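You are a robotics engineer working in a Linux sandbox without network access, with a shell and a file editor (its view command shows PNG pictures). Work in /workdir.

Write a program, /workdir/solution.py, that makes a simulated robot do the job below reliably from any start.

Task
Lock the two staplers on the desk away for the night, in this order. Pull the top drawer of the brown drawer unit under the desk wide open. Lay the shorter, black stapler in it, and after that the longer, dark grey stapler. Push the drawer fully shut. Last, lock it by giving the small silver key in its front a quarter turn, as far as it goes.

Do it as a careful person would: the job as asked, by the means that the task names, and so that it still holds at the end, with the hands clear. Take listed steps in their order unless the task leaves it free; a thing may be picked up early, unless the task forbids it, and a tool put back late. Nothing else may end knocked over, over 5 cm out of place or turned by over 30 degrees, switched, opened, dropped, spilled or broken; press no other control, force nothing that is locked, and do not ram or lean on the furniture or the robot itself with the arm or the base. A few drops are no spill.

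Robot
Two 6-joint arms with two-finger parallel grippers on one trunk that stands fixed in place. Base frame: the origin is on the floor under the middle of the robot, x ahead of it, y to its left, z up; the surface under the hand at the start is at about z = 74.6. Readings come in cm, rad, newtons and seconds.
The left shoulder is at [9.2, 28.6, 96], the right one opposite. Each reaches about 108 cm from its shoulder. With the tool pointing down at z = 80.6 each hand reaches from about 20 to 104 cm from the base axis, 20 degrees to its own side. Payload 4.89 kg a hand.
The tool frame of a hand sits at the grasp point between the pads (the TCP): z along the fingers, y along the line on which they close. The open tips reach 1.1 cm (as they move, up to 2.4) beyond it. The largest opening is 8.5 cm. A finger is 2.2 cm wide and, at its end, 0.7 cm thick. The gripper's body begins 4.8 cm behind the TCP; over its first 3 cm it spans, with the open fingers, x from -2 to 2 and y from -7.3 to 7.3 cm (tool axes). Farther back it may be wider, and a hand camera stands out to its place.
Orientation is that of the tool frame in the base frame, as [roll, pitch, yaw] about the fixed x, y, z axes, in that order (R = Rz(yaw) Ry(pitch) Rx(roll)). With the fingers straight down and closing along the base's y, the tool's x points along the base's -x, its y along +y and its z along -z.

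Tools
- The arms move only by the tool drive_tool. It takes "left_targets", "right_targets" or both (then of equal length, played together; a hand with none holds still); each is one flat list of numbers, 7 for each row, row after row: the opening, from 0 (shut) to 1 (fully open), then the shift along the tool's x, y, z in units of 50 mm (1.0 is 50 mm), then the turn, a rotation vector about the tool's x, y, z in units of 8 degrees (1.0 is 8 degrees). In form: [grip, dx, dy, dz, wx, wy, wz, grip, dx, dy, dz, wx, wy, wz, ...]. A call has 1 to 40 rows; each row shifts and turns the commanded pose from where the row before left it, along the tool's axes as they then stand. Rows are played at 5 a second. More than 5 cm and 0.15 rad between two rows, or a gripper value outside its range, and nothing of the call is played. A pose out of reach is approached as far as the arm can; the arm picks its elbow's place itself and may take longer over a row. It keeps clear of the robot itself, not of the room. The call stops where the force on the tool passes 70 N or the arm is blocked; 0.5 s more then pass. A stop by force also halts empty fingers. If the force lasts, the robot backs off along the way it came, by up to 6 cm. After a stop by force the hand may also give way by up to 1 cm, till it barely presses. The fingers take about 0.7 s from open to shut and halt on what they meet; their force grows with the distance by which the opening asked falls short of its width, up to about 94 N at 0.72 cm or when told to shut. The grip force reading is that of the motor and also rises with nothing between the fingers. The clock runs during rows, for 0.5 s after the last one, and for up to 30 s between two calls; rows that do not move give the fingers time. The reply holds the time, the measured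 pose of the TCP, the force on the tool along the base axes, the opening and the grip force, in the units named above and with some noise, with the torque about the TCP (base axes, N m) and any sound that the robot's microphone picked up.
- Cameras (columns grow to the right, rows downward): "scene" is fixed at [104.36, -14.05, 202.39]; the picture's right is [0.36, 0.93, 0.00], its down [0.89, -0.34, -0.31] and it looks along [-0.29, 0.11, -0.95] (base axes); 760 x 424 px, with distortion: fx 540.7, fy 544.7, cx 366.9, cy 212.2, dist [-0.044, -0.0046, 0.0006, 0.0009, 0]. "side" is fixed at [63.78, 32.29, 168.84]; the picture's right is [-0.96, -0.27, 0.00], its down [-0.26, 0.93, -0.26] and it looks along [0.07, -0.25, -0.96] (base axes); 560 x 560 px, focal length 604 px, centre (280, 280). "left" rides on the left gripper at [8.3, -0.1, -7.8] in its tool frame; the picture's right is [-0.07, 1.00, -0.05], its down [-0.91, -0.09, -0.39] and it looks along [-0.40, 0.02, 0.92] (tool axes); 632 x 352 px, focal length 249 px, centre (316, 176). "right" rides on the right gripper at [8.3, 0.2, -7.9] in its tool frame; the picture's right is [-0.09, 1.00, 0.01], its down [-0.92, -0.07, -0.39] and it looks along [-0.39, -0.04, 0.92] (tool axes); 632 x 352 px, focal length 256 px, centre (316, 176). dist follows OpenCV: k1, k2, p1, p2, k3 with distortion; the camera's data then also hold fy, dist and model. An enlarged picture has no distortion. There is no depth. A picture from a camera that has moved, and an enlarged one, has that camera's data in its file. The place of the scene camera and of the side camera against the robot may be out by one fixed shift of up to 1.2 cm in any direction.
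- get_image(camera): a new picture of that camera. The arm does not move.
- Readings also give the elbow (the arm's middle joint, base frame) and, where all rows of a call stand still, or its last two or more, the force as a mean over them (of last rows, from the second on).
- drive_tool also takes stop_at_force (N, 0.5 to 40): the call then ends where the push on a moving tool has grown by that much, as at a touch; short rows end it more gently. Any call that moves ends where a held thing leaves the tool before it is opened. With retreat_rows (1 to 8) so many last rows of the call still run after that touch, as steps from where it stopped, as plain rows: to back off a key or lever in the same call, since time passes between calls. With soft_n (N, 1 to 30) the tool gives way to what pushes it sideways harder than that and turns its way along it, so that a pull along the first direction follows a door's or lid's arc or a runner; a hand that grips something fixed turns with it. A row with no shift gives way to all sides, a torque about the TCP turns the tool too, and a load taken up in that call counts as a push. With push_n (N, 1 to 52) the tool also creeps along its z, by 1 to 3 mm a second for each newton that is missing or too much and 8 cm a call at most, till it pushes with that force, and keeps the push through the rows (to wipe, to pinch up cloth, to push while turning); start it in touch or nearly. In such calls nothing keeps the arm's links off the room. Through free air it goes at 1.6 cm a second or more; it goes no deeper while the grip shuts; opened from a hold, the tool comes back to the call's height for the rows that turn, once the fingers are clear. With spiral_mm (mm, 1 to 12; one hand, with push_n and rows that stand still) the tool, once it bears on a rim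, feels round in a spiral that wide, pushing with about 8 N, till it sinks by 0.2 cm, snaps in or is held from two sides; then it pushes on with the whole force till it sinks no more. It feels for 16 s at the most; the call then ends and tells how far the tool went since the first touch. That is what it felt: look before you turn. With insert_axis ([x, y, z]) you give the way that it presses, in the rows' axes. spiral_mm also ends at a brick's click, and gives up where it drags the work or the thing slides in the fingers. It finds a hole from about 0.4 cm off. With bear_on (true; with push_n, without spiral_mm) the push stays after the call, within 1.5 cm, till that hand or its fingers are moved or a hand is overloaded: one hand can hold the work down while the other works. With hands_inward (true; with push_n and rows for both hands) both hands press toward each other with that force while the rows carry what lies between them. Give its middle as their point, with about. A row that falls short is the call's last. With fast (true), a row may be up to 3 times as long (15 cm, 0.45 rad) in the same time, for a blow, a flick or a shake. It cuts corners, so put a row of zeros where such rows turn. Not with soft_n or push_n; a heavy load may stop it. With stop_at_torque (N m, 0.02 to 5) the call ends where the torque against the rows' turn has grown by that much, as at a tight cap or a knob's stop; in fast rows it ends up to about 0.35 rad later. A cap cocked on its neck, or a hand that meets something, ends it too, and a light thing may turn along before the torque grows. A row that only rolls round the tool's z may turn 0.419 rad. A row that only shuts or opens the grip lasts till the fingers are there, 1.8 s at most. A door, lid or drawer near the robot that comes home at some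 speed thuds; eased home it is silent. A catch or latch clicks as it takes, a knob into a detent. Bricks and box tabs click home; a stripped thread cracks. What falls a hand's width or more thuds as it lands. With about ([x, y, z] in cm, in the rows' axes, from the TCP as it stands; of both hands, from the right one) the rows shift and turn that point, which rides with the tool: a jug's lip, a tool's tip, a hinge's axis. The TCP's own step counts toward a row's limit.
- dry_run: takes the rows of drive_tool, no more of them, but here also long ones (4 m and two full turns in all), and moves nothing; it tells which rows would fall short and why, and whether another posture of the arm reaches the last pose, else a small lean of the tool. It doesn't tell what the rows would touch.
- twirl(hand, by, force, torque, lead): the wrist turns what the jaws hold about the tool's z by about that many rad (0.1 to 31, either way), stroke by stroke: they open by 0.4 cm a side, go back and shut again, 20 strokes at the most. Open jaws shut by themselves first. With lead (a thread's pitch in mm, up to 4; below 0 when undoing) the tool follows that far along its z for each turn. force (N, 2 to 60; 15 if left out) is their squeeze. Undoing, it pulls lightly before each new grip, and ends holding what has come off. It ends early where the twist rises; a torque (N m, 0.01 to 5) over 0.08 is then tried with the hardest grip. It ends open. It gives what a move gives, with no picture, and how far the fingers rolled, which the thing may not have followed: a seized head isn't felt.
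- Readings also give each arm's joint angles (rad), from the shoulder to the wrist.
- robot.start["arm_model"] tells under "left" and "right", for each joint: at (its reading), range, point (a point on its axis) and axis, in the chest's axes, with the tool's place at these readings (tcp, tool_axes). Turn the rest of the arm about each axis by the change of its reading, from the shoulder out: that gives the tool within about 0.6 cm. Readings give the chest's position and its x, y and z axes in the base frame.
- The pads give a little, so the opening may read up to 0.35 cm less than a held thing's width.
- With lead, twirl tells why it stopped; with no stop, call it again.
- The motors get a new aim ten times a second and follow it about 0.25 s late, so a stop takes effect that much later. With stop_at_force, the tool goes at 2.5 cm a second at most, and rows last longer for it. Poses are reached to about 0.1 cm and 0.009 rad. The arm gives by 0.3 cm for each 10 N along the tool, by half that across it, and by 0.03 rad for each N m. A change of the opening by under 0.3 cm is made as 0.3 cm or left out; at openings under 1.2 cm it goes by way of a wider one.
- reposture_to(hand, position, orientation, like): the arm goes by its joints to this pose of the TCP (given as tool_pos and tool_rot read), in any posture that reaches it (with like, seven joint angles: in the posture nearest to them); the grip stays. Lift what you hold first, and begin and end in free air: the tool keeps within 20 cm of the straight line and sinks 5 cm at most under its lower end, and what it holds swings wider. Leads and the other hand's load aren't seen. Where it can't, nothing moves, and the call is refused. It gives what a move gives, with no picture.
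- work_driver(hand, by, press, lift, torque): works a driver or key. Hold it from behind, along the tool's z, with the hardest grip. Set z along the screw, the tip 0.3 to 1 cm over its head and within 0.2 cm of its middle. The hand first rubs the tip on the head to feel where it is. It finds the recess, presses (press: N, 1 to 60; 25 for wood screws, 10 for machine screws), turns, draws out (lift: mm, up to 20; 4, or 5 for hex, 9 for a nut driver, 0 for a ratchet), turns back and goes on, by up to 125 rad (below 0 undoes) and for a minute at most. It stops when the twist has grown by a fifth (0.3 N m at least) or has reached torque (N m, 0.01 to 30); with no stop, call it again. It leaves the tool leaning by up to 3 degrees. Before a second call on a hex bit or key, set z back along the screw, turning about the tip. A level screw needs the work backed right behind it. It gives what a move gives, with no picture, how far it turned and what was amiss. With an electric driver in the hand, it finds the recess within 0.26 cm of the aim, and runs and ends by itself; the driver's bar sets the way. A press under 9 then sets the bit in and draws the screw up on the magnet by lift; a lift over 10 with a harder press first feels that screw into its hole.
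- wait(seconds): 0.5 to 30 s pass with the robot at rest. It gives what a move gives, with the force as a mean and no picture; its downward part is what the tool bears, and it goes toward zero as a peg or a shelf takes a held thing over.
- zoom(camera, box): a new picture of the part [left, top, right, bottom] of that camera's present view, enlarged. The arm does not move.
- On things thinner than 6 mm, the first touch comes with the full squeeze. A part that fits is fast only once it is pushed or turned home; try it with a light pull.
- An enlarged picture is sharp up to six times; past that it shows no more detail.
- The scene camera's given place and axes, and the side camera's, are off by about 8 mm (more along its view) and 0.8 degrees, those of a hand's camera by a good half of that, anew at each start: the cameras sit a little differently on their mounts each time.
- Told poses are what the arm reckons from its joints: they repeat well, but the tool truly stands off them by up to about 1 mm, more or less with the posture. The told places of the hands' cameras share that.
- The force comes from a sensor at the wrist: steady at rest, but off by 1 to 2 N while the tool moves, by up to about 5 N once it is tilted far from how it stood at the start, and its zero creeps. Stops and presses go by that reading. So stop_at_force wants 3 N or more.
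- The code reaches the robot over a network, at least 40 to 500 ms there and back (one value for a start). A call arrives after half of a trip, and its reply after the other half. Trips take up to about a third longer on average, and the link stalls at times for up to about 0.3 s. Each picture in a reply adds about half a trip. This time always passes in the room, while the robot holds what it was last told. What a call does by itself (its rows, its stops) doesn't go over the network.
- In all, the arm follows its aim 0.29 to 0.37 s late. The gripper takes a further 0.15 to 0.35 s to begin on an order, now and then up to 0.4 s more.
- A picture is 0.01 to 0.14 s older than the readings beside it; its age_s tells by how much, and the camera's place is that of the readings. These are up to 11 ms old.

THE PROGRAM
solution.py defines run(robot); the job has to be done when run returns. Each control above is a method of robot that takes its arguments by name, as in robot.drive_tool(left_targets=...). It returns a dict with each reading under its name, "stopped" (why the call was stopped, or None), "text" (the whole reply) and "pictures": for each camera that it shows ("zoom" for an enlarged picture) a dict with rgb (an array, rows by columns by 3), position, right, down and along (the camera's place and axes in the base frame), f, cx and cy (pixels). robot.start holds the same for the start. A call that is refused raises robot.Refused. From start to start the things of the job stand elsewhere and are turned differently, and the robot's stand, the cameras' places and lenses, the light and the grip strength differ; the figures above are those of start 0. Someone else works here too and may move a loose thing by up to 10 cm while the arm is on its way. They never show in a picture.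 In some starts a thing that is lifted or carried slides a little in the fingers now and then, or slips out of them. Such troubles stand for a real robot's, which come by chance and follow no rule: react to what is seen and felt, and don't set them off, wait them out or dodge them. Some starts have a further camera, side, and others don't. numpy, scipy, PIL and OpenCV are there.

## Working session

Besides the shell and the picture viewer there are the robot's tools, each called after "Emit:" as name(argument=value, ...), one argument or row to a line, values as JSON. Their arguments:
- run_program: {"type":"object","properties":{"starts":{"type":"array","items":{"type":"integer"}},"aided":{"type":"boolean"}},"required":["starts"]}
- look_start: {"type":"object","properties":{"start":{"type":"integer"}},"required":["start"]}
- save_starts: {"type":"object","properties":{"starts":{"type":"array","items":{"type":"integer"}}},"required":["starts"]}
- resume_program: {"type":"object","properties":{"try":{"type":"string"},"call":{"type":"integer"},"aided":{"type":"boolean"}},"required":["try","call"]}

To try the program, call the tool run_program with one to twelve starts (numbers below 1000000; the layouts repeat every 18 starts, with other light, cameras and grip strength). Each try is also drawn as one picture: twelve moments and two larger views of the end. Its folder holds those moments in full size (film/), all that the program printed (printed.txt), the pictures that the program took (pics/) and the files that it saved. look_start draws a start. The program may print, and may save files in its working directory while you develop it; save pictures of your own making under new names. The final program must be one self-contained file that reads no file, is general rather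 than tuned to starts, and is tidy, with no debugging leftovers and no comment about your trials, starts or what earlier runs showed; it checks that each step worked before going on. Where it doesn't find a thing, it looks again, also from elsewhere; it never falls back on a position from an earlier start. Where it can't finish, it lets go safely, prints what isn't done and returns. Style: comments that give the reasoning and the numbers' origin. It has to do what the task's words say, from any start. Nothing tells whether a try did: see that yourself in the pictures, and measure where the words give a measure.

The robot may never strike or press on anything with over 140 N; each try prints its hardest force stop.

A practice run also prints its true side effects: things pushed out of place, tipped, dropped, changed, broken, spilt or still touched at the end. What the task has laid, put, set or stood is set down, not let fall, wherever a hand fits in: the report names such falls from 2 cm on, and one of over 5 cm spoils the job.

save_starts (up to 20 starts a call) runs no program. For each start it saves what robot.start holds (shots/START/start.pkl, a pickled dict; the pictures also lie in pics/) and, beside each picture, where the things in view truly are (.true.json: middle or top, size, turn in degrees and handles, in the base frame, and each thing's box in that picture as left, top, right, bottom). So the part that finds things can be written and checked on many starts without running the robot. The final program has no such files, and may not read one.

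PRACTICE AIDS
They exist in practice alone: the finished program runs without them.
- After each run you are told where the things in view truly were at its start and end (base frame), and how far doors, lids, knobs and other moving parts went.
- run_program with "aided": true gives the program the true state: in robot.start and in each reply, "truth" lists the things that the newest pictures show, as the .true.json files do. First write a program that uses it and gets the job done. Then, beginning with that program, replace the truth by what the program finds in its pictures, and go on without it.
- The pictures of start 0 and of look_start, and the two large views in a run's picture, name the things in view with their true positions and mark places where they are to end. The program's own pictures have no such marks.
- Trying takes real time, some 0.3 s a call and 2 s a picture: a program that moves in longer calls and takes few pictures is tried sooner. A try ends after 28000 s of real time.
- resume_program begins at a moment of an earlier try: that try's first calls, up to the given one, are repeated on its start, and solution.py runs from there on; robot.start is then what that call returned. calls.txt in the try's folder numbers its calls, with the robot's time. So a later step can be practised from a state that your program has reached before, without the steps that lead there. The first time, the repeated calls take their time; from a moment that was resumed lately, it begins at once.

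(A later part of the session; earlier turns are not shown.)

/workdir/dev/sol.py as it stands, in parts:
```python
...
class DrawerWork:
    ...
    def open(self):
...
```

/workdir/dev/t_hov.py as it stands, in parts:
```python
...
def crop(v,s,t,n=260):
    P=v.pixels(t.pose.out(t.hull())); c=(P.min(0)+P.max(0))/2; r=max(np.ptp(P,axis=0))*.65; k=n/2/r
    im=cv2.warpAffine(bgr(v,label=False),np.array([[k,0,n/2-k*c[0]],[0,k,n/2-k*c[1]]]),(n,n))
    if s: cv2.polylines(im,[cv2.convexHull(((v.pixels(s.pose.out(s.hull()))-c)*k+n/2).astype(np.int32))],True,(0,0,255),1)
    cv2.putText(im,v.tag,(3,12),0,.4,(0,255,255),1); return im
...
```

```bash
cd /workdir && sed -n 1248,1653p solution.py
```

```text
@dataclass
class Transfer:
    """How one hand takes a stapler from where it stands to another place."""
    arm: Arm
    stapler: Stapler
    hold: Pose       # the tool in the stapler's axes
    opening: float   # of the fingers on their way down
    vias: tuple = ()
    target: Stapler = None

    @property
    def grip(self):
        return self.stapler.pose @ self.hold

    @property
    def approach(self):
        """The way down: from where the camera sees the whole stapler, to just over it, to the grip."""
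        over = self.grip.back(6)
        # Taken by the end away from the camera, it would reach out of the picture.
        away = max(-self.hold.p[0] * np.sign(self.hold.R[0, 0]) - 2, 0)
        return [over.shifted(6 * Z + away * normed(over.R[:, 0] * (1, 1, 0))), over, self.grip]

    def held(self):
        """The stapler where the hand has it now."""
        pose = self.arm.tool @ self.hold.inverse()
        return replace(self.stapler, place=pose.p, yaw=heading(pose.R[:, 0]), looks=0)


class StaplerWork:
    """Finding the staplers and bringing them into the open drawer."""

    # Ways round the corner between the desk's edge and the drawer's right side, in unit axes.
    # The first keeps 8 cm from the drop to the floor; the others need less reach.
    CORNERS = (((-13, 12), (-6, 3)), ((-11, 13), (-5, 6)), ((-8, 15),), ((-8, 30),))
    # Leaning the hand along the stapler (degrees) lengthens the reach and leaves the pads flat
    # on its sides. Leaning it farther, or across, which rolls the stapler, is the last resort.
    LEANS = (list(product((0, 10, 20, 30), [0])), list(product((0, 10, 20, 30, 40), (0, 12, 24))))

    def __init__(self, body):
        self.body, self.room = body, body.room
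        self.left, self.right = body.arms
        self.cameras = list(body.robot.start["pictures"])
        self.begun, self.lifted, self.stowed = set(), set(), set()
        self.waiting = {}                  # each arm's joint angles where it last waited
        self.contents = np.zeros((0, 3))   # points of what lies in the drawer
        self.surely_grey = None            # a sighting that the fingers have shown not to be the black one

    @property
    def frame(self):
        return self.room.unit.frame

    def others(self, stapler):
        """Points of the other stapler, if that is on the desk."""
        return np.reshape([s.footprint() for s in self.room.staplers.values() if s.kind is not stapler.kind],
                          (-1, 3))

    def desk_map(self, camera):
        view = self.body.view(camera)
        if camera == self.left.side:
            view.correct(self.room.unit.mount)
        return DeskMap(view, self.frame)

    def look(self, *cameras):
        """Bring what is known of the staplers on the desk up to date."""
        maps = [self.desk_map(camera) for camera in cameras]
        known, grey = self.room.staplers, self.surely_grey
        sightings = [s for desk in maps for kind in (BLACK, GREY) if kind not in self.stowed
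                     for s in desk.candidates(kind)
                     if not (kind is BLACK and grey and s.shift_to(grey) < 5)]
        # One that is out of view still counts, but for less than any clear new sighting.
        sightings += [replace(s, score=min(s.score, 0.75), fresh=False) for s in known.values()
                      if not any(desk.covers(s) for desk in maps)]
        self.room.staplers = {}
        for s in likeliest(sightings):
            # Upright, both ends look much alike; keep the earlier choice, so the grip stays the same.
            if s.kind in known and not s.lying and np.cos(s.yaw - known[s.kind].yaw) < 0:
                s.yaw += np.pi
            self.room.staplers[s.kind] = s

    def look_in_drawer(self, kind):
        """Count a stapler that slipped as stowed if something new of its size lies in the drawer."""
        unit, side = self.room.unit, self.left.side
        self.body.grip(self.left, OPEN)
        self.park(self.left)
        middle = self.frame.out((unit.opening / 2 + FRONT_X, 0, DRAWER_FLOOR))
        view = self.body.close_up(side, self.body.view(side), middle, 25)
        view.correct(unit.mount)
        things = things_in_drawer(view, unit)
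        new = np.linalg.norm(things[:, None] - self.contents, axis=-1).min(1, initial=np.inf) > 2.5
        if new.sum() > 18:   # half of the smaller one's footprint
            self.stowed.add(kind)
            self.contents = things

    def survey(self):
        """Look at the desk with all cameras, then take the right arm out of the way."""
        self.look(*self.cameras)
        self.park(self.right)

    def overhead(self, arm, places):
        """Travel to the first good one of some places, high over the desk, fingers down."""
        points = [self.frame.out((x, y, DESK_TOP + 26)) for x, y in places]
        return self.body.go(arm, [Pose(p, pointing(-Z, arm.shoulder - p)) for p in points])

    def park(self, arm):
        """Take an arm to its waiting place, unless it still stands there."""
        if np.abs(arm.q - self.waiting.get(arm, np.inf)).max() < 0.03:
            return
        x, y, _ = self.frame.into(arm.shoulder)
        places = (product((21, 28), (0, 8)) if arm is self.left
                  else product((x - 38, x - 46, x - 30), (max(y, 125), y)))
        if not self.overhead(arm, places):
            raise Trouble(f"the {arm.side} arm has no place to wait")
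        self.waiting[arm] = arm.q

    def find(self, kind):
        """Look from ever more places till the stapler is seen clearly."""
        def searches():
            yield self.cameras
            for arm, ys in ((self.left, (50, 25, 0)), (self.right, (95, 70))):
                self.park(self.right)
                self.body.grip(arm, OPEN)
                for y in ys:
                    if self.overhead(arm, product((-12, -4, 4, 12), [y])):
                        yield [arm.side]
                self.park(arm)
            yield self.cameras

        for cameras in searches():
            self.look(*cameras)
            if kind in self.room.staplers and self.room.staplers[kind].score > 0.8:
                break
        if kind not in self.room.staplers:
            raise Trouble(f"the {kind.name} is not seen on the desk")
        return self.room.staplers[kind]

    def grips(self, arm, stapler, leans):
        """The workable grips across a stapler, the most upright and central first."""
        # Lying on its side it is taken at the hinge, where the squeeze cannot drive a staple.
        shifts = [stapler.kind.hinge] if stapler.lying else [0, 2, -2]
        ahead, aside, _ = np.where(stapler.pose.into(arm.shoulder) > 0, 1, -1)
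        for (along, across), shift, roll in sorted(product(leans, shifts, (ahead, -ahead)),
                                                   key=lambda s: s[0][0] + 2 * s[0][1] + 12 * abs(s[1])):
            axes = spin(X, -aside * across * DEG) @ spin(Y, ahead * along * DEG) @ pointing(-Z, roll * X)
            for opening in (OPEN, 7, 6)[across > 0:]:
                # The fingertips end just over the base plate, which is wider than the lever.
                lowest = np.abs(axes[2]) @ (FINGER_HALF, opening / 2 + FINGER_THICK, 2.3)
                hold = Pose((shift, 0, lowest + (0.8 if stapler.lying or across else 1.5)), axes)
                if self.can_take(transfer := Transfer(arm, stapler, hold, opening)):
                    yield transfer
                    break

    def can_take(self, transfer):
        poses = line(transfer.approach)
        return self.room.follow(transfer.arm, poses, transfer.opening, moved=transfer.stapler) is not None

    def way(self, transfer):
        """The tool's poses, 2 cm apart, from over the grip to over the target.

        The stapler turns in the first leg. It travels 3 cm over the desk, so that
        it would not fall far, and rises to 8 cm only to pass the other one.
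        """
        stapler, target = transfer.stapler, transfer.target
        level = line([stapler.pose] + [Pose((x, y, stapler.place[2]), target.pose.R)
                                       for x, y, _ in (*transfer.vias, target.place)])
        others, (long, wide, _) = self.others(stapler), stapler.kind.size
        gaps = [Box((-long, -wide, 0), (long, wide, 5), pose).distance(others).min(initial=np.inf)
                for pose in level]
        lifts = np.interp(gaps, (5, 10), (8, 3))
        return [pose.shifted(lift * Z) @ transfer.hold for pose, lift in zip(level, lifts)]

    def can_carry(self, transfer):
        arm, kind, end = transfer.arm, transfer.stapler.kind, transfer.target.pose @ transfer.hold

        def free(poses):
            return self.room.follow(arm, poses, kind.grip + 2.5, held=kind) is not None

        corners = [Pose(via + 3 * Z, transfer.target.pose.R) @ transfer.hold for via in transfer.vias]
        if not all(free([pose]) for pose in (*corners, end)):
            return False
        way = self.way(transfer)
        return free(way + line([way[-1], end, self.risen(end)]))

    def risen(self, tool):
        """The pose straight above, with the fingers 4 cm over any stapler on the desk."""
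        return tool.shifted((DESK_TOP + 12 - self.frame.into(tool.p)[2]) * Z)

    def slots(self, stapler):
        """Groups of places in the drawer, the best group first."""
        unit = self.room.unit

        def places(backs, ys, turns):
            return [replace(stapler, place=self.frame.out((unit.opening - back, y, DRAWER_FLOOR)),
                            yaw=unit.yaw + turn * DEG) for back, y, turn in product(backs, ys, turns)]

        # Lengthwise and 5 cm off the middle, the gripper's body just fits between the drawer's sides.
        yield [slot for slot in places((20, 17, 23, 14, 27), (-5, 5), (0, 180))
               if slot.gap_to(self.contents) > 3]

        # The first stapler may have fallen in the way. Then, for each turn, take the place clear
        # of it where this one (with 2 cm to spare) and the gripper's body are farthest from the walls.
        mouth = Box((FRONT_X, -INSIDE_HALF, -np.inf),
                    (FRONT_X - FRONT_THICK + unit.opening, INSIDE_HALF, np.inf), self.frame)
        corners = [(sx * x, sy * y, 0) for x, y in (stapler.kind.size[:2] + 2, BODY_HALF)
                   for sx, sy in product((-1, 1), repeat=2)]

        def clearance(slot):
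            return -mouth.distance(slot.pose.out(corners)).max()

        turns = [[slot for slot in places(range(10, 32), np.linspace(-7.8, 7.8, 13), [turn])
                  if clearance(slot) > 0] for turn in sorted(range(-75, 91, 15), key=abs)]
        for least in (3, 2, 1, 0):   # the opened fingers need 3 cm beside it, the shut ones 1
            free = [[slot for slot in slots if slot.gap_to(self.contents) > least] for slots in turns]
            best = [max(slots, key=clearance) for slots in free if slots]
            yield [replace(slot, yaw=slot.yaw + flip) for slot in best for flip in (0, np.pi)]

    def into_drawer(self, stapler, leans):
        """A transfer by the left hand, or None."""
        # If it can, it first moves inland and turns square to the edge: a dropped one rolls sideways.
        x0, y0, _ = self.frame.into(stapler.place)
        routes = [((min(x0, -19), y0 - 5),) * inland + corners
                  for corners in self.CORNERS for inland in (int(y0 > 20), 0)]
        routes = [tuple(self.frame.out((x, y, DESK_TOP)) for x, y in route if y < y0) for route in routes]
        grips = list(self.grips(self.left, stapler, leans))
        for slots in self.slots(stapler):
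            for vias, grip, slot in product(routes, grips, slots):
                if self.can_carry(transfer := replace(grip, vias=vias, target=slot)):
                    return transfer
        return None

    def along_desk(self, stapler, leans):
        """A transfer by the right hand to a free spot from which the left can take it, or None."""
        grips = list(self.grips(self.right, stapler, leans))
        for x, y, flip in product((-19, -16, -13.5), (50, 40, 60, 70, 30, 80), (0, np.pi)):
            place = self.frame.out((x, y, DESK_TOP))
            toward = normed((self.left.shoulder - place) * (1, 1, 0))
            there = replace(stapler, place=place, yaw=heading(toward) + flip)
            if there.gap_to(self.others(stapler)) < 7.5:
                continue
            transfer = next(filter(self.can_carry, (replace(grip, target=there) for grip in grips)), None)
            # The left hand must manage even if the stapler comes to stand 1.5 cm farther off.
            if transfer and self.into_drawer(replace(there, place=place - 1.5 * toward), leans):
                return transfer
        return None

    def plan(self, stapler):
        """The next transfer, planned with the idle arm out of the way."""
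        for leans in self.LEANS:
            for idle, planner in ((self.right, self.into_drawer), (self.left, self.along_desk)):
                self.park(idle)
                if transfer := planner(stapler, leans):
                    return transfer
        del self.room.staplers[stapler.kind]   # the next try looks again
        raise Trouble(f"neither hand can take the {stapler.kind.name} where it is")

    def stow(self, kind):
        """Lay one stapler in the drawer, beginning anew wherever it comes to be on the way."""
        if kind in self.begun:   # a second go from the same postures would end the same way
            for arm in self.body.arms:
                self.park(arm)
        self.begun.add(kind)
        for _ in range(12):
            if kind in self.lifted - self.stowed and kind not in self.room.staplers:
                self.look_in_drawer(kind)
            if kind in self.stowed:
                break
            transfer = self.aim(self.room.staplers.get(kind) or self.find(kind))
            if transfer and self.take(transfer):
                self.carry(transfer)
        if kind not in self.stowed:
            raise Trouble(f"the {kind.name} is still not in the drawer")

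    def aim(self, stapler):
        """Bring a hand over the stapler; gives the transfer, or None if the close view upsets the plan."""
        transfer = self.plan(stapler)
        self.body.grip(transfer.arm, transfer.opening)
        if not self.body.go(transfer.arm, transfer.approach[:1]):
            raise Trouble(f"there is no room over the {stapler.kind.name}")
        self.body.grip(transfer.arm, OPEN)
        if not self.stowed:   # someone may have put the other one in the way
            self.look(*(camera for camera in self.cameras if camera not in ("left", "right")))
            self.room.staplers[stapler.kind] = stapler
        self.look(transfer.arm.side)
        seen = self.room.staplers.get(stapler.kind)
        if not (seen and seen.fresh and seen.shift_to(stapler) < 2.5):
            return None
        seen.looks = stapler.looks = stapler.looks + 1
        refined = replace(transfer, stapler=seen)
        if (seen.lying == stapler.lying and np.cos(seen.yaw - stapler.yaw) > 0
                and self.can_take(refined) and self.can_carry(refined)):
            return refined
        # A plan made on an earlier close look stands, unless this one shows a move or fits better.
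        if seen.looks > 1 and seen.shift_to(stapler) < 1.2 and score(seen) < score(stapler) + 0.03:
            self.room.staplers[stapler.kind] = stapler
            return transfer
        return None

    def take(self, transfer):
        """Come down round the stapler and grip it; False, and back up, if it is not there."""
        body, arm, stapler, kind = self.body, transfer.arm, transfer.stapler, transfer.stapler.kind
        body.grip(arm, transfer.opening)
        # Check that it is still there, unless a second look from above has refuted such a doubt.
        for pose in transfer.approach[1:]:
            stopped = body.move(arm, pose, 0.5, stop_at_force=5)
            if stopped and np.linalg.norm(arm.tool.p - pose.p) > 0.7:
                break
            if stapler.looks < 2 and not self.desk_map(arm.side).confirms(stapler):
                break
        else:
            # Upright it gets the full squeeze. Lying, it gets about 25 N: more would work the lever.
            width = kind.heel if stapler.lying else kind.grip
            for squeeze in (0.25, 0.55) if stapler.lying else (1,):
                body.grip(arm, width - squeeze)
                if self.holds(arm):
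                    break
            # Upright, the two kinds differ by 0.7 cm in width, which settles which one this is.
            if kind is BLACK and not stapler.lying and abs(arm.width - GREY.grip) < 0.33:
                self.surely_grey = self.room.staplers.pop(BLACK)
            elif self.holds(arm) and arm.width < width + 0.5:
                self.surely_grey = self.room.staplers.get(GREY)
                return True
            body.grip(arm, transfer.opening)
        body.reach(arm, transfer.approach[0])
        return False

    def holds(self, arm):
        return arm.width > arm.asked + 0.12   # empty fingers reach the asked opening to 0.05 cm

    def carry(self, transfer):
        """Take the gripped stapler along its way and set it down; if it slips out, look where it is."""
        body, arm, kind = self.body, transfer.arm, transfer.stapler.kind
        way, gripped = self.way(transfer), arm.width
        del self.room.staplers[kind]
        self.lifted.add(kind)
        # Feel the grip after the lift, and every 25 cm up to the last safe place on the desk.
        xs = self.frame.into([(pose @ transfer.hold.inverse()).p for pose in way])[:, 0]
        inland = np.flatnonzero(xs < DESK_EDGE - 6).max(initial=0) + 1
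        rests = sorted({1, *range(inland, 1, -13), len(way)})
        try:
            for first, last in zip([0, *rests], rests):
                stopped = body.play(arm, line([arm.tool, *way[first:last]], 3, 0.12))
                if not self.holds(arm):
                    break
                held = transfer.held()
                if abs(arm.width - gripped) < 0.12:
                    body.arrived(arm, way[last - 1], stopped)
                elif self.frame.into(held.place)[0] < DESK_EDGE - 2 and held.gap_to(self.others(held)) > 5:
                    print(f"The {kind.name} has slid in the fingers: putting it down to grip it afresh.")
                    break
                elif stopped:   # it has slid where it cannot stand
                    body.reach(arm, way[last - 1])
        finally:
            placed = self.set_down(transfer)
        if not placed:
            print(f"The {kind.name} has slipped out of the fingers: looking for it.")
            self.look(*self.cameras)

    def set_down(self, transfer):
        """Lower the stapler till it bears, let go and rise; False if it was lost before."""
        body, arm, kind = self.body, transfer.arm, transfer.stapler.kind
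        x, _, z = self.frame.into(transfer.held().place)
        ground = DESK_TOP if x < DESK_EDGE else DRAWER_FLOOR
        rest = arm.tool.shifted((ground - z) * Z)
        there = replace(transfer.held(), place=transfer.held().place + (ground - z) * Z)
        # Even if it has swung in the fingers, it cannot touch from 6 cm up.
        if self.holds(arm) and z > ground + 7:
            body.move(arm, rest.shifted(6 * Z), 2)
        # A touch well above the ground is an end that hangs low, or noise: go on a little firmer.
        for force in (3, 6, 6):
            if self.holds(arm) and arm.tool.p[2] > rest.p[2] + 0.6:
                body.move(arm, rest.shifted(-1.2 * Z), 0.2, stop_at_force=force)
        placed = self.holds(arm)
        if placed and ground == DESK_TOP:
            self.room.staplers[kind] = there
        elif placed:
            self.stowed.add(kind)
            self.contents = np.vstack([self.contents, there.footprint()])
        body.grip(arm, kind.grip + 2.5)
        body.reach(arm, self.risen(arm.tool))
        return placed

# ---------------------------------------------------------------- the job

def run(robot):
    body = Body(robot)
    drawer, staplers = DrawerWork(body), StaplerWork(body)
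    # Each step checks its own result and ends with the hands free, so it can be tried again.
    steps = [("find the drawer unit", drawer.find, 3),
             ("look over the desk", staplers.survey, 2),
             ("pull the top drawer open", drawer.open, 4),
             ("lay in the black stapler", lambda: staplers.stow(BLACK), 3),
             ("lay in the grey stapler", lambda: staplers.stow(GREY), 3),
             ("push the drawer shut", drawer.shut, 4),
             ("lock it", drawer.lock, 3),
             ("draw the hand back", drawer.leave, 2)]
    for k, (name, step, tries) in enumerate(steps):
        for _ in range(tries):
            try:
                step()
                break
            except Trouble as trouble:
                print(f"Trying to {name}: {trouble}.")
        else:
            print("Not done:", "; ".join(name for name, _, _ in steps[k:]) + ".")
            return
    print("Done: both staplers lie in the top drawer, which is shut and locked.")
```

```bash
cd /workdir && for s in 022_start9209:66:84 023_start9215:67:88 023_start9217:44:66 023_start9217:129:146; do IFS=: read d a b <<< "$s"; echo == $d; sed -n "${a},${b}p" runs/$d/calls.txt | cut -c1-260; done
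```

```text
== 022_start9209
66 127.2 s get_image
67 127.4 s zoom
68 129.8 s drive_tool
69 134.8 s drive_tool
70 134.9 s get_image
71 138.5 s drive_tool
72 138.6 s get_image
73 142.1 s drive_tool
74 142.2 s get_image
75 144.3 s drive_tool
76 145.3 s drive_tool
77 145.8 s drive_tool
78 147.4 s drive_tool
79 148.8 s drive_tool
80 148.9 s get_image
81 149.2 s get_image
82 149.4 s get_image
83 149.7 s get_image
84 155.1 s drive_tool
== 023_start9215
67 158.7 s drive_tool
68 159.2 s get_image
69 159.9 s zoom
70 162.4 s drive_tool
71 167.4 s drive_tool
72 167.9 s get_image
73 172.9 s drive_tool
74 173.4 s get_image
75 177.4 s drive_tool
76 178.0 s get_image
77 180.6 s drive_tool
78 182.2 s drive_tool
79 184.3 s drive_tool
80 186.2 s drive_tool
81 187.7 s drive_tool
82 188.2 s get_image
83 189.1 s get_image
84 189.9 s get_image
85 190.7 s get_image
86 196.0 s drive_tool
87 198.4 s drive_tool
88 202.3 s drive_tool
== 023_start9217
44 93.1 s drive_tool
45 93.4 s get_image
46 93.9 s get_image
47 94.4 s get_image
48 95.0 s get_image
49 97.9 s drive_tool
50 100.4 s drive_tool
51 100.7 s get_image
52 101.0 s zoom
53 106.0 s drive_tool
54 106.3 s get_image
55 110.2 s drive_tool
56 110.5 s get_image
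57 114.0 s drive_tool
58 114.3 s get_image
59 116.2 s drive_tool
60 117.3 s drive_tool
61 118.0 s drive_tool
62 119.7 s drive_tool
63 121.2 s drive_tool
64 121.5 s get_image
65 122.0 s get_image
66 122.5 s get_image
== 023_start9217
129 257.6 s drive_tool
130 261.5 s drive_tool
131 263.8 s drive_tool
132 265.7 s drive_tool
133 266.1 s get_image
134 268.1 s drive_tool
135 270.4 s drive_tool
136 272.2 s reposture_to
137 274.5 s drive_tool
138 278.2 s drive_tool
139 278.5 s get_image
140 279.0 s zoom
141 281.9 s drive_tool
142 282.2 s get_image
143 282.6 s zoom
144 285.6 s drive_tool
145 285.8 s get_image
146 286.2 s zoom
```

```bash
cd /workdir && python3 - <<'E'
from PIL import Image, ImageDraw
fs=["runs/022_start9209/pics/084_zoom.png","runs/023_start9215/pics/088_zoom.png","runs/023_start9217/pics/066_zoom.png","runs/023_start9217/pics/146_zoom.png"]
W=600
out=Image.new("RGB",(2*W,2*W))
for i,f in enumerate(fs):
    im=Image.open(f).convert("RGB"); im.thumbnail((W,W))
    ImageDraw.Draw(im).text((5,5),f,fill=(255,255,0))
    out.paste(im,((i%2)*W,(i//2)*W))
out.save("dev/chk_zooms.png")
E
```

```text
(no output)
```

View /workdir/dev/chk_zooms.png

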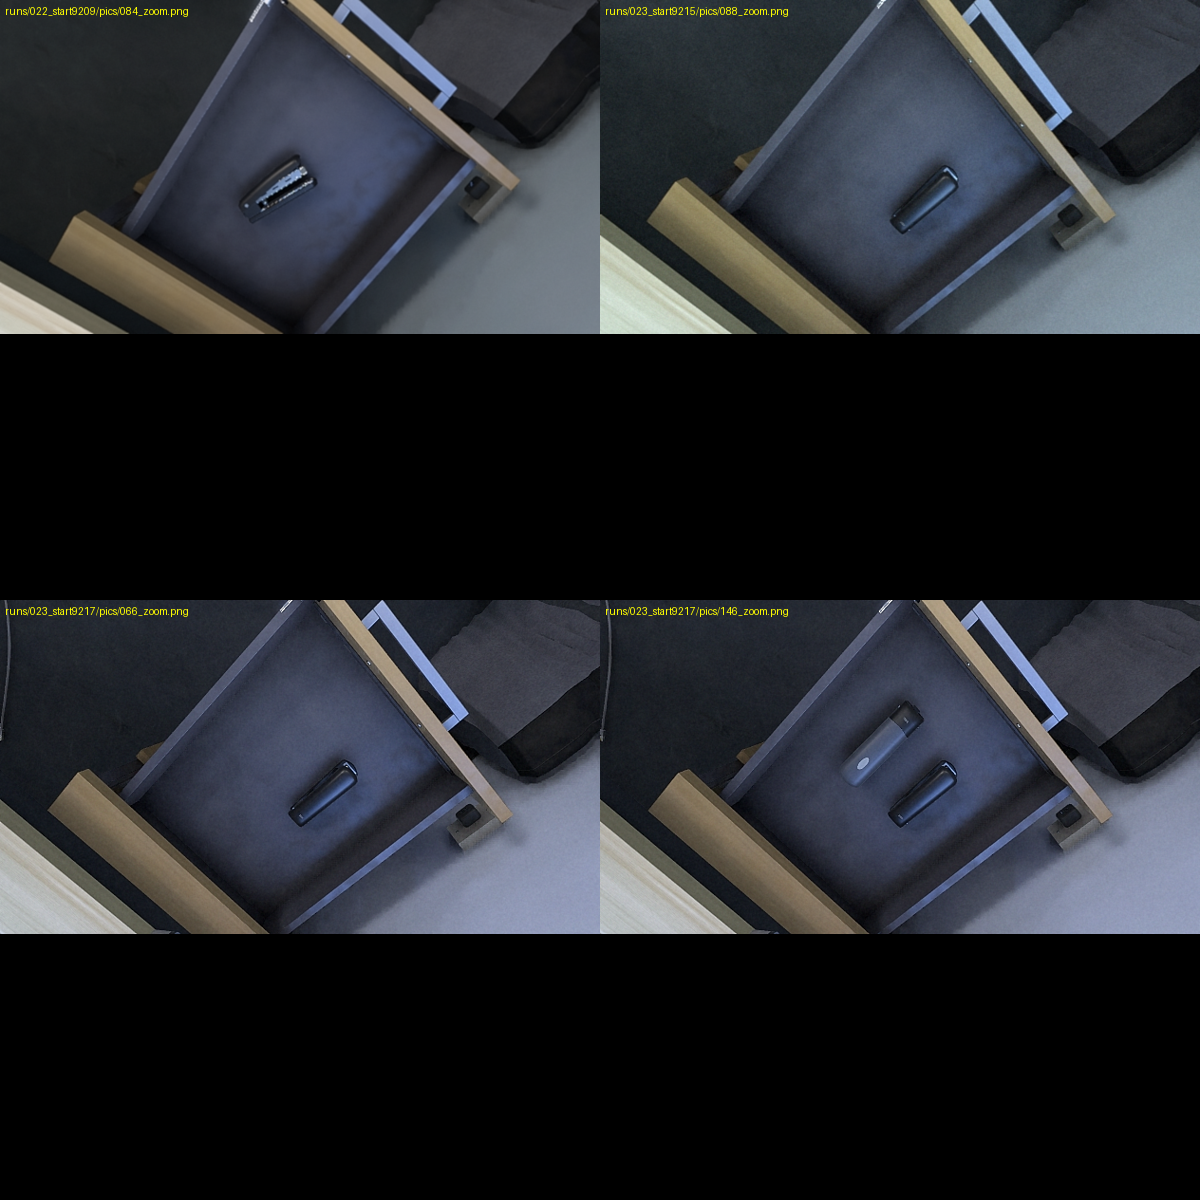

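```bash
cd /workdir && python3 - <<'E'
from PIL import Image, ImageDraw
import glob,os
runs=sorted(glob.glob("runs/02[23]_*"))
W,H=420,234
out=Image.new("RGB",(3*W,6*H))
for i,r in enumerate(runs):
    z=sorted(glob.glob(r+"/pics/*_zoom.png"))
    first_key=int(os.path.basename(z[-3])[:3])
    lefts=[f for f in sorted(glob.glob(r+"/pics/*_left.png")) if int(os.path.basename(f)[:3])<first_key-1]
    f=lefts[-3]
    im=Image.open(f).convert("RGB").resize((W,H))
    im=im.point(lambda v:int(255*(v/255)**0.7))
    ImageDraw.Draw(im).text((5,5),f,fill=(255,255,0))
    out.paste(im,((i%3)*W,(i//3)*H))
out.save("dev/chk_before_shut.png")
E
for s in 022_start9209:73:80 023_start9215:52:64 023_start9217:36:45 023_start9217:104:120; do IFS=: read d a b <<< "$s"; echo == $d; grep -n "" runs/$d/calls.txt | head -2; done; cat runs/022_start9209/calls.txt | sed -n 44,68p; echo; cat runs/023_start9215/calls.txt | sed -n 44,70p; echo; cat runs/023_start9217/calls.txt | sed -n 28,53p; echo; cat runs/023_start9217/calls.txt | sed -n 98,125p
```

```text
== 022_start9209
1:1 0.1 s get_image
2:2 0.3 s get_image
== 023_start9215
1:1 0.3 s get_image
2:2 1.1 s get_image
== 023_start9217
1:1 0.2 s get_image
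2:2 0.6 s get_image
== 023_start9217
1:1 0.2 s get_image
2:2 0.6 s get_image
44 92.2 s drive_tool
45 96.8 s drive_tool
46 96.9 s get_image
47 97.2 s get_image
48 98.0 s get_image
49 101.9 s drive_tool
50 102.0 s get_image
51 105.3 s drive_tool
52 105.5 s get_image
53 107.6 s drive_tool
54 108.8 s drive_tool
55 111.3 s drive_tool
56 114.7 s drive_tool
57 118.6 s drive_tool
58 120.2 s drive_tool
59 121.6 s drive_tool
60 121.7 s get_image
61 122.0 s get_image
62 122.2 s get_image
63 122.4 s get_image
64 124.8 s drive_tool
65 127.1 s drive_tool
66 127.2 s get_image
67 127.4 s zoom
68 129.8 s drive_tool

44 105.0 s drive_tool
45 109.8 s drive_tool
46 110.3 s get_image
47 111.1 s get_image
48 112.4 s get_image
49 117.1 s drive_tool
50 117.6 s get_image
51 121.7 s drive_tool
52 122.2 s get_image
53 124.6 s drive_tool
54 126.2 s drive_tool
55 129.2 s drive_tool
56 133.1 s drive_tool
57 137.4 s drive_tool
58 141.2 s drive_tool
59 143.0 s drive_tool
60 144.8 s drive_tool
61 148.6 s drive_tool
62 149.0 s get_image
63 149.9 s get_image
64 150.8 s get_image
65 151.6 s get_image
66 156.0 s drive_tool
67 158.7 s drive_tool
68 159.2 s get_image
69 159.9 s zoom
70 162.4 s drive_tool

28 57.9 s drive_tool
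29 58.2 s get_image
30 58.7 s get_image
31 60.3 s get_image
32 64.3 s drive_tool
33 64.6 s get_image
34 68.3 s drive_tool
35 68.6 s get_image
36 70.9 s drive_tool
37 72.5 s drive_tool
38 75.4 s drive_tool
39 78.9 s drive_tool
40 82.6 s drive_tool
41 86.7 s drive_tool
42 88.9 s drive_tool
43 90.6 s drive_tool
44 93.1 s drive_tool
45 93.4 s get_image
46 93.9 s get_image
47 94.4 s get_image
48 95.0 s get_image
49 97.9 s drive_tool
50 100.4 s drive_tool
51 100.7 s get_image
52 101.0 s zoom
53 106.0 s drive_tool

98 189.2 s drive_tool
99 190.6 s drive_tool
100 190.8 s get_image
101 194.6 s drive_tool
102 195.0 s get_image
103 198.7 s drive_tool
104 199.0 s get_image
105 201.1 s drive_tool
106 202.5 s drive_tool
107 205.2 s drive_tool
108 208.7 s drive_tool
109 212.6 s drive_tool
110 215.2 s drive_tool
111 217.0 s drive_tool
112 219.9 s drive_tool
113 220.2 s get_image
114 220.7 s get_image
115 221.2 s get_image
116 221.7 s get_image
117 223.9 s drive_tool
118 226.5 s drive_tool
119 226.8 s get_image
120 227.2 s zoom
121 229.3 s drive_tool
122 231.7 s drive_tool
123 236.2 s drive_tool
124 236.4 s get_image
125 238.0 s drive_tool
```

View /workdir/dev/chk_before_shut.png

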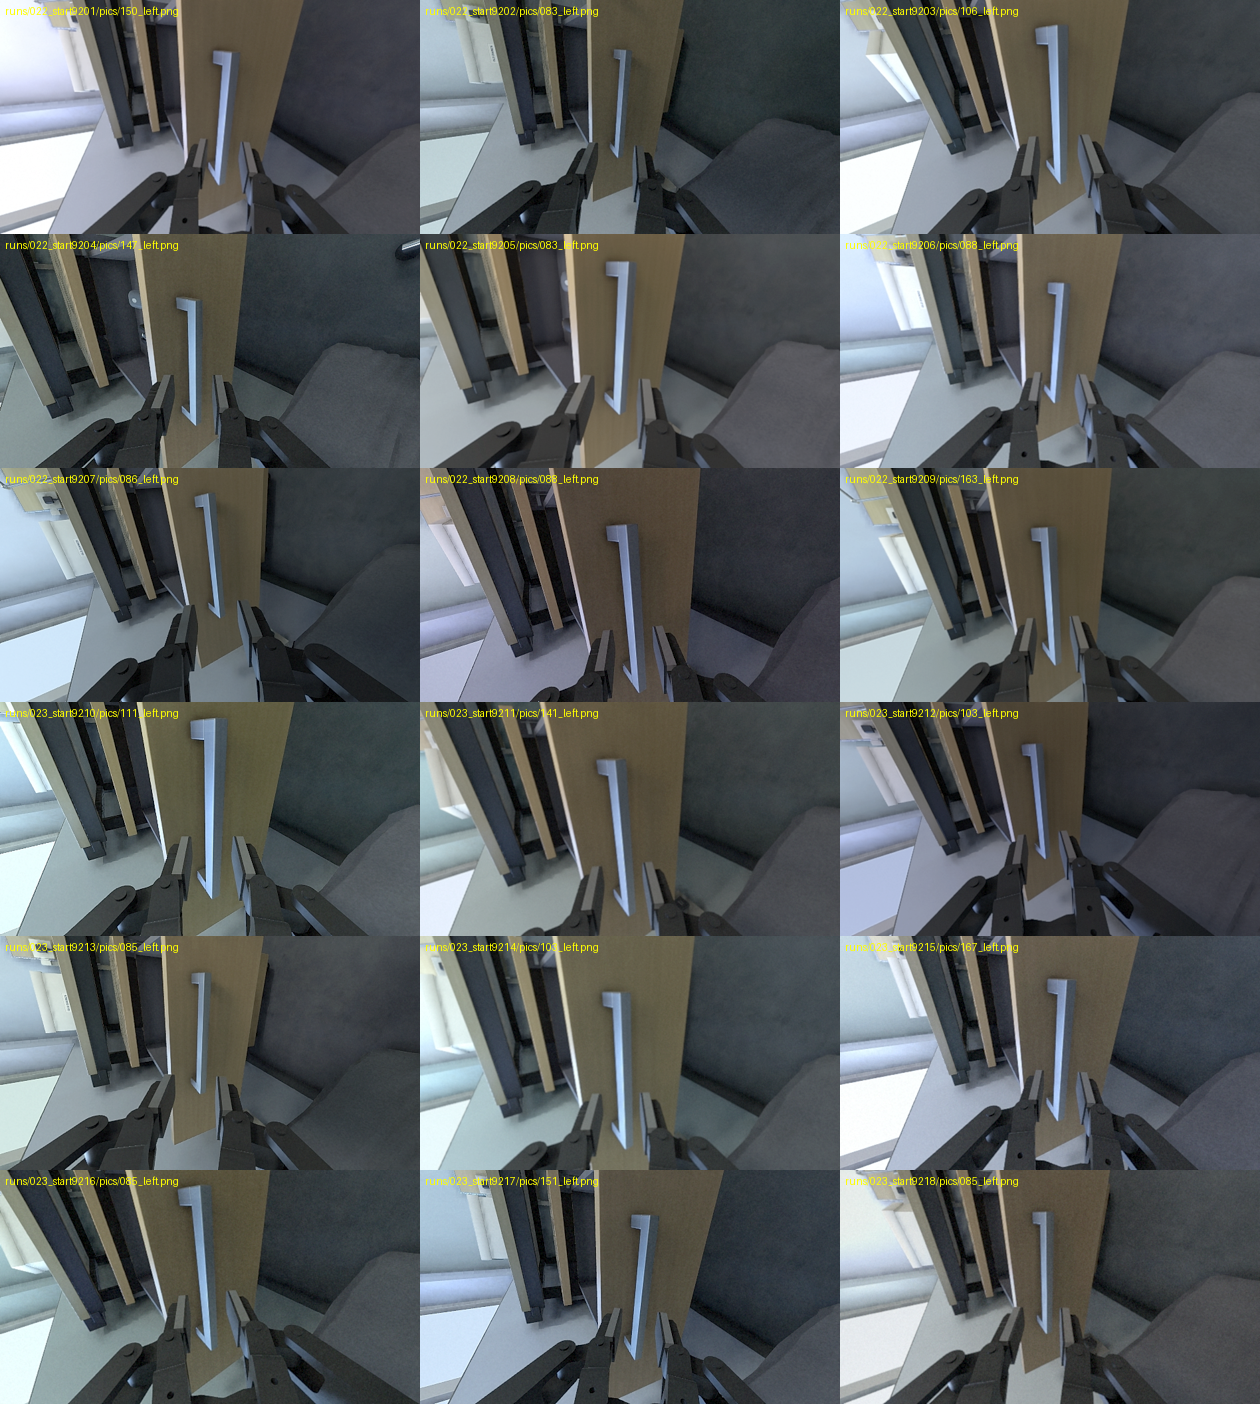

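View /workdir/runs/022_start9205/film.png

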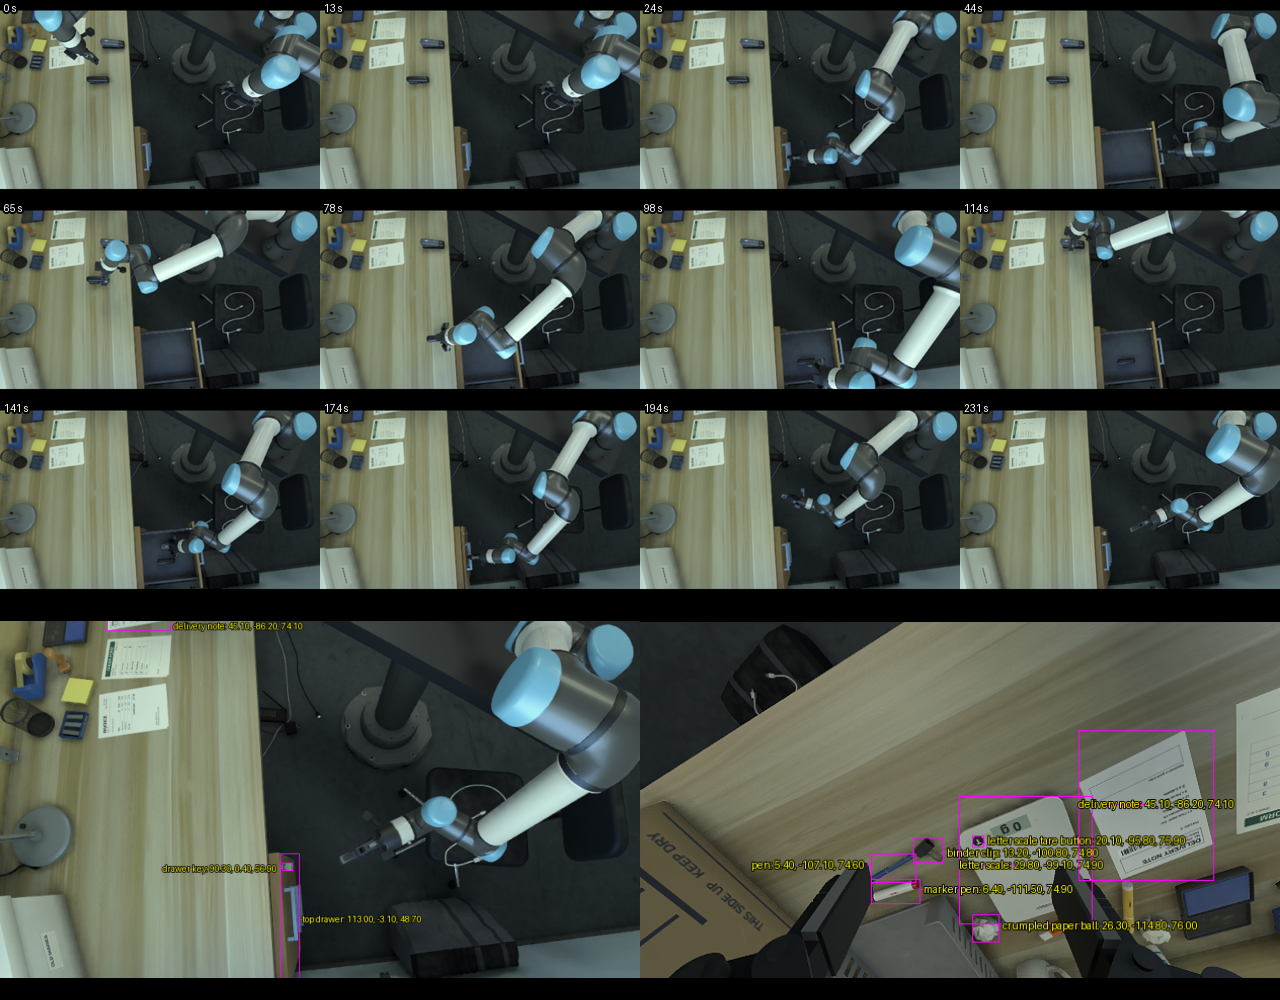

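View /workdir/runs/023_start9214/film.png

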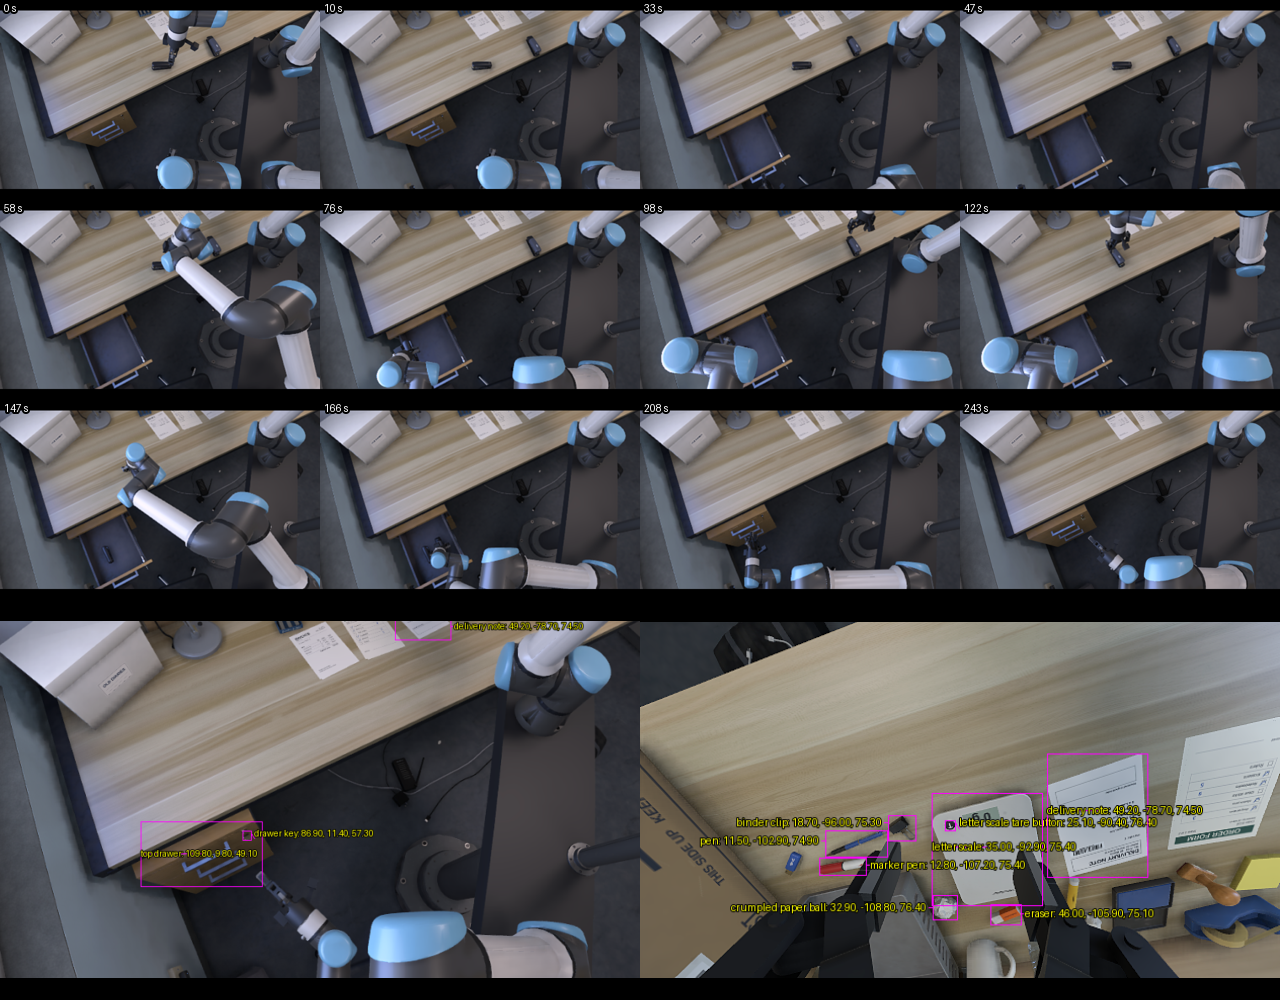

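View /workdir/runs/023_start9218/film.png

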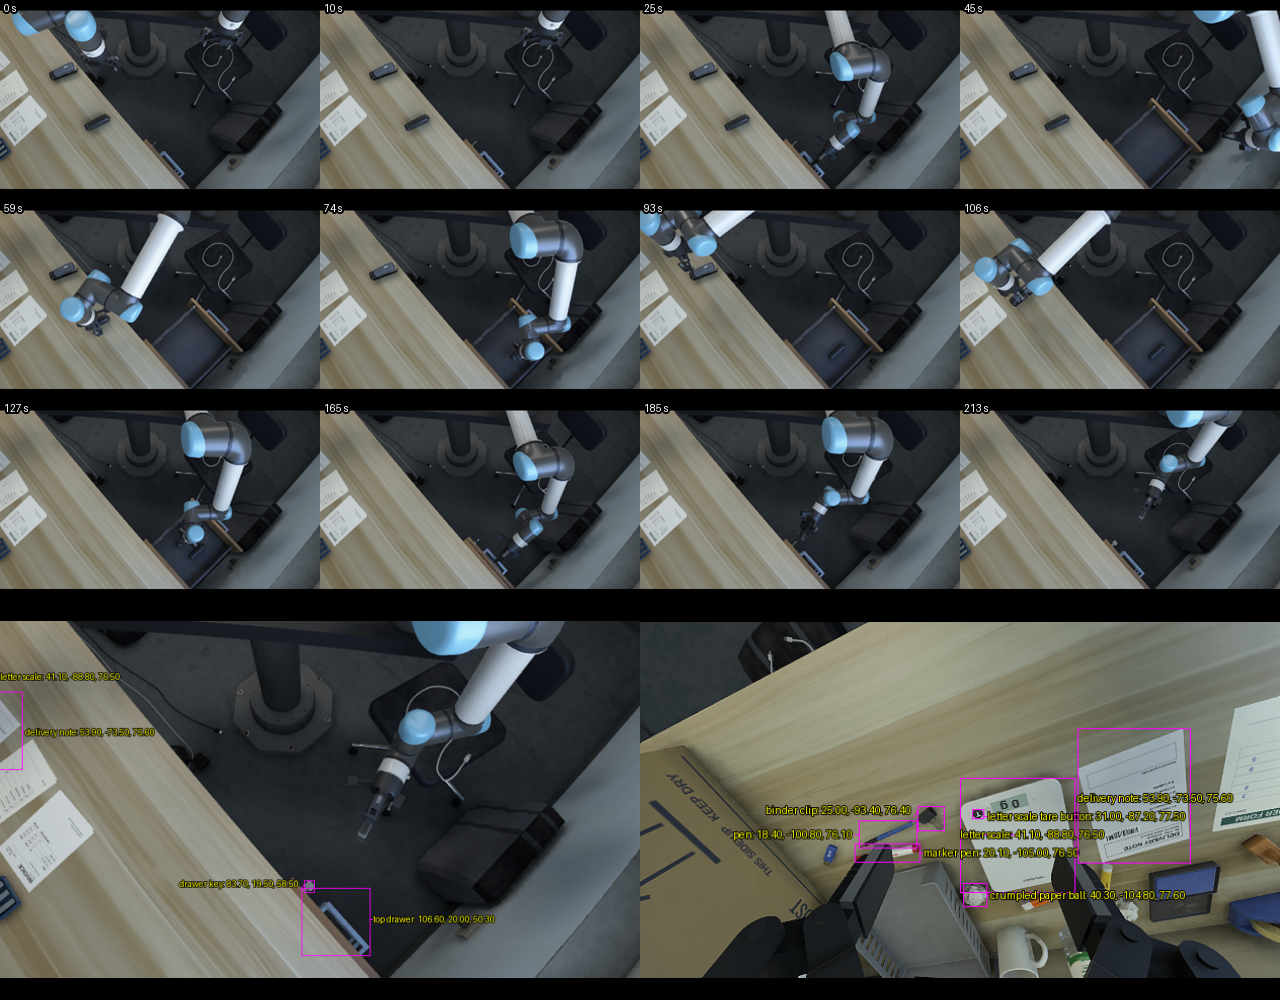

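```bash
cd /workdir && python3 - <<'E'
from PIL import Image, ImageDraw
import glob
items=[("runs/022_start9205/film/08_*",(0.36,0.55,0.72,1.0)),("runs/023_start9214/film/09_*",(0.2,0.52,0.56,0.97)),("runs/023_start9218/film/08_*",(0.44,0.5,0.8,0.95))]
out=Image.new("RGB",(1500,352+280))
for i,(g,b) in enumerate(items):
    f=glob.glob(g)[0]
    im=Image.open(f).convert("RGB"); w,h=im.size
    im=im.crop((int(b[0]*w),int(b[1]*h),int(b[2]*w),int(b[3]*h))).resize((500,352),Image.LANCZOS).point(lambda v:int(255*(v/255)**0.6))
    ImageDraw.Draw(im).text((5,5),f,fill=(255,255,0))
    out.paste(im,(i*500,0))
for i,r in enumerate(["022_start9205/pics/083","023_start9214/pics/103","023_start9218/pics/085"]):
    im=Image.open(f"runs/{r}_left.png").convert("RGB").resize((500,280)).point(lambda v:int(255*(v/255)**0.6))
    out.paste(im,(i*500,352))
out.save("dev/chk_grey.png")
E
```

```text
(no output)
```

View /workdir/dev/chk_grey.png

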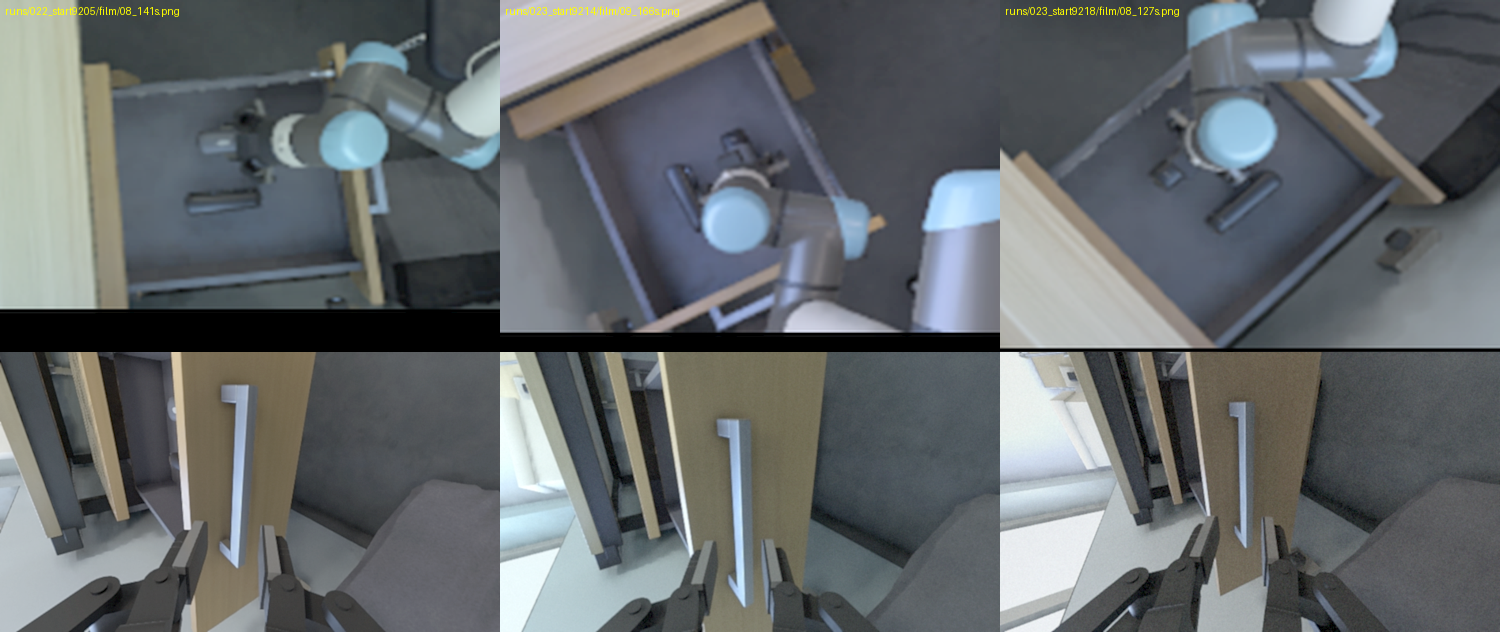

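```bash
cd /workdir && cp solution.py dev/solution_final.py && grep -n "^DESK_TOP\|^DRAWER_FLOOR\|DRAWER_FLOOR =\|DESK_TOP =" solution.py && cat > solution.py <<'E'
def run(robot):
    s = robot.start
    print("t", s["t"], "left", s["left_tool_pos"], "width", s["left_width"], "stopped", s.get("stopped"))
    print(s["text"][:400])
E
```

```text
40:DRAWER_FLOOR = -8.7
44:DESK_TOP = 19.3
```

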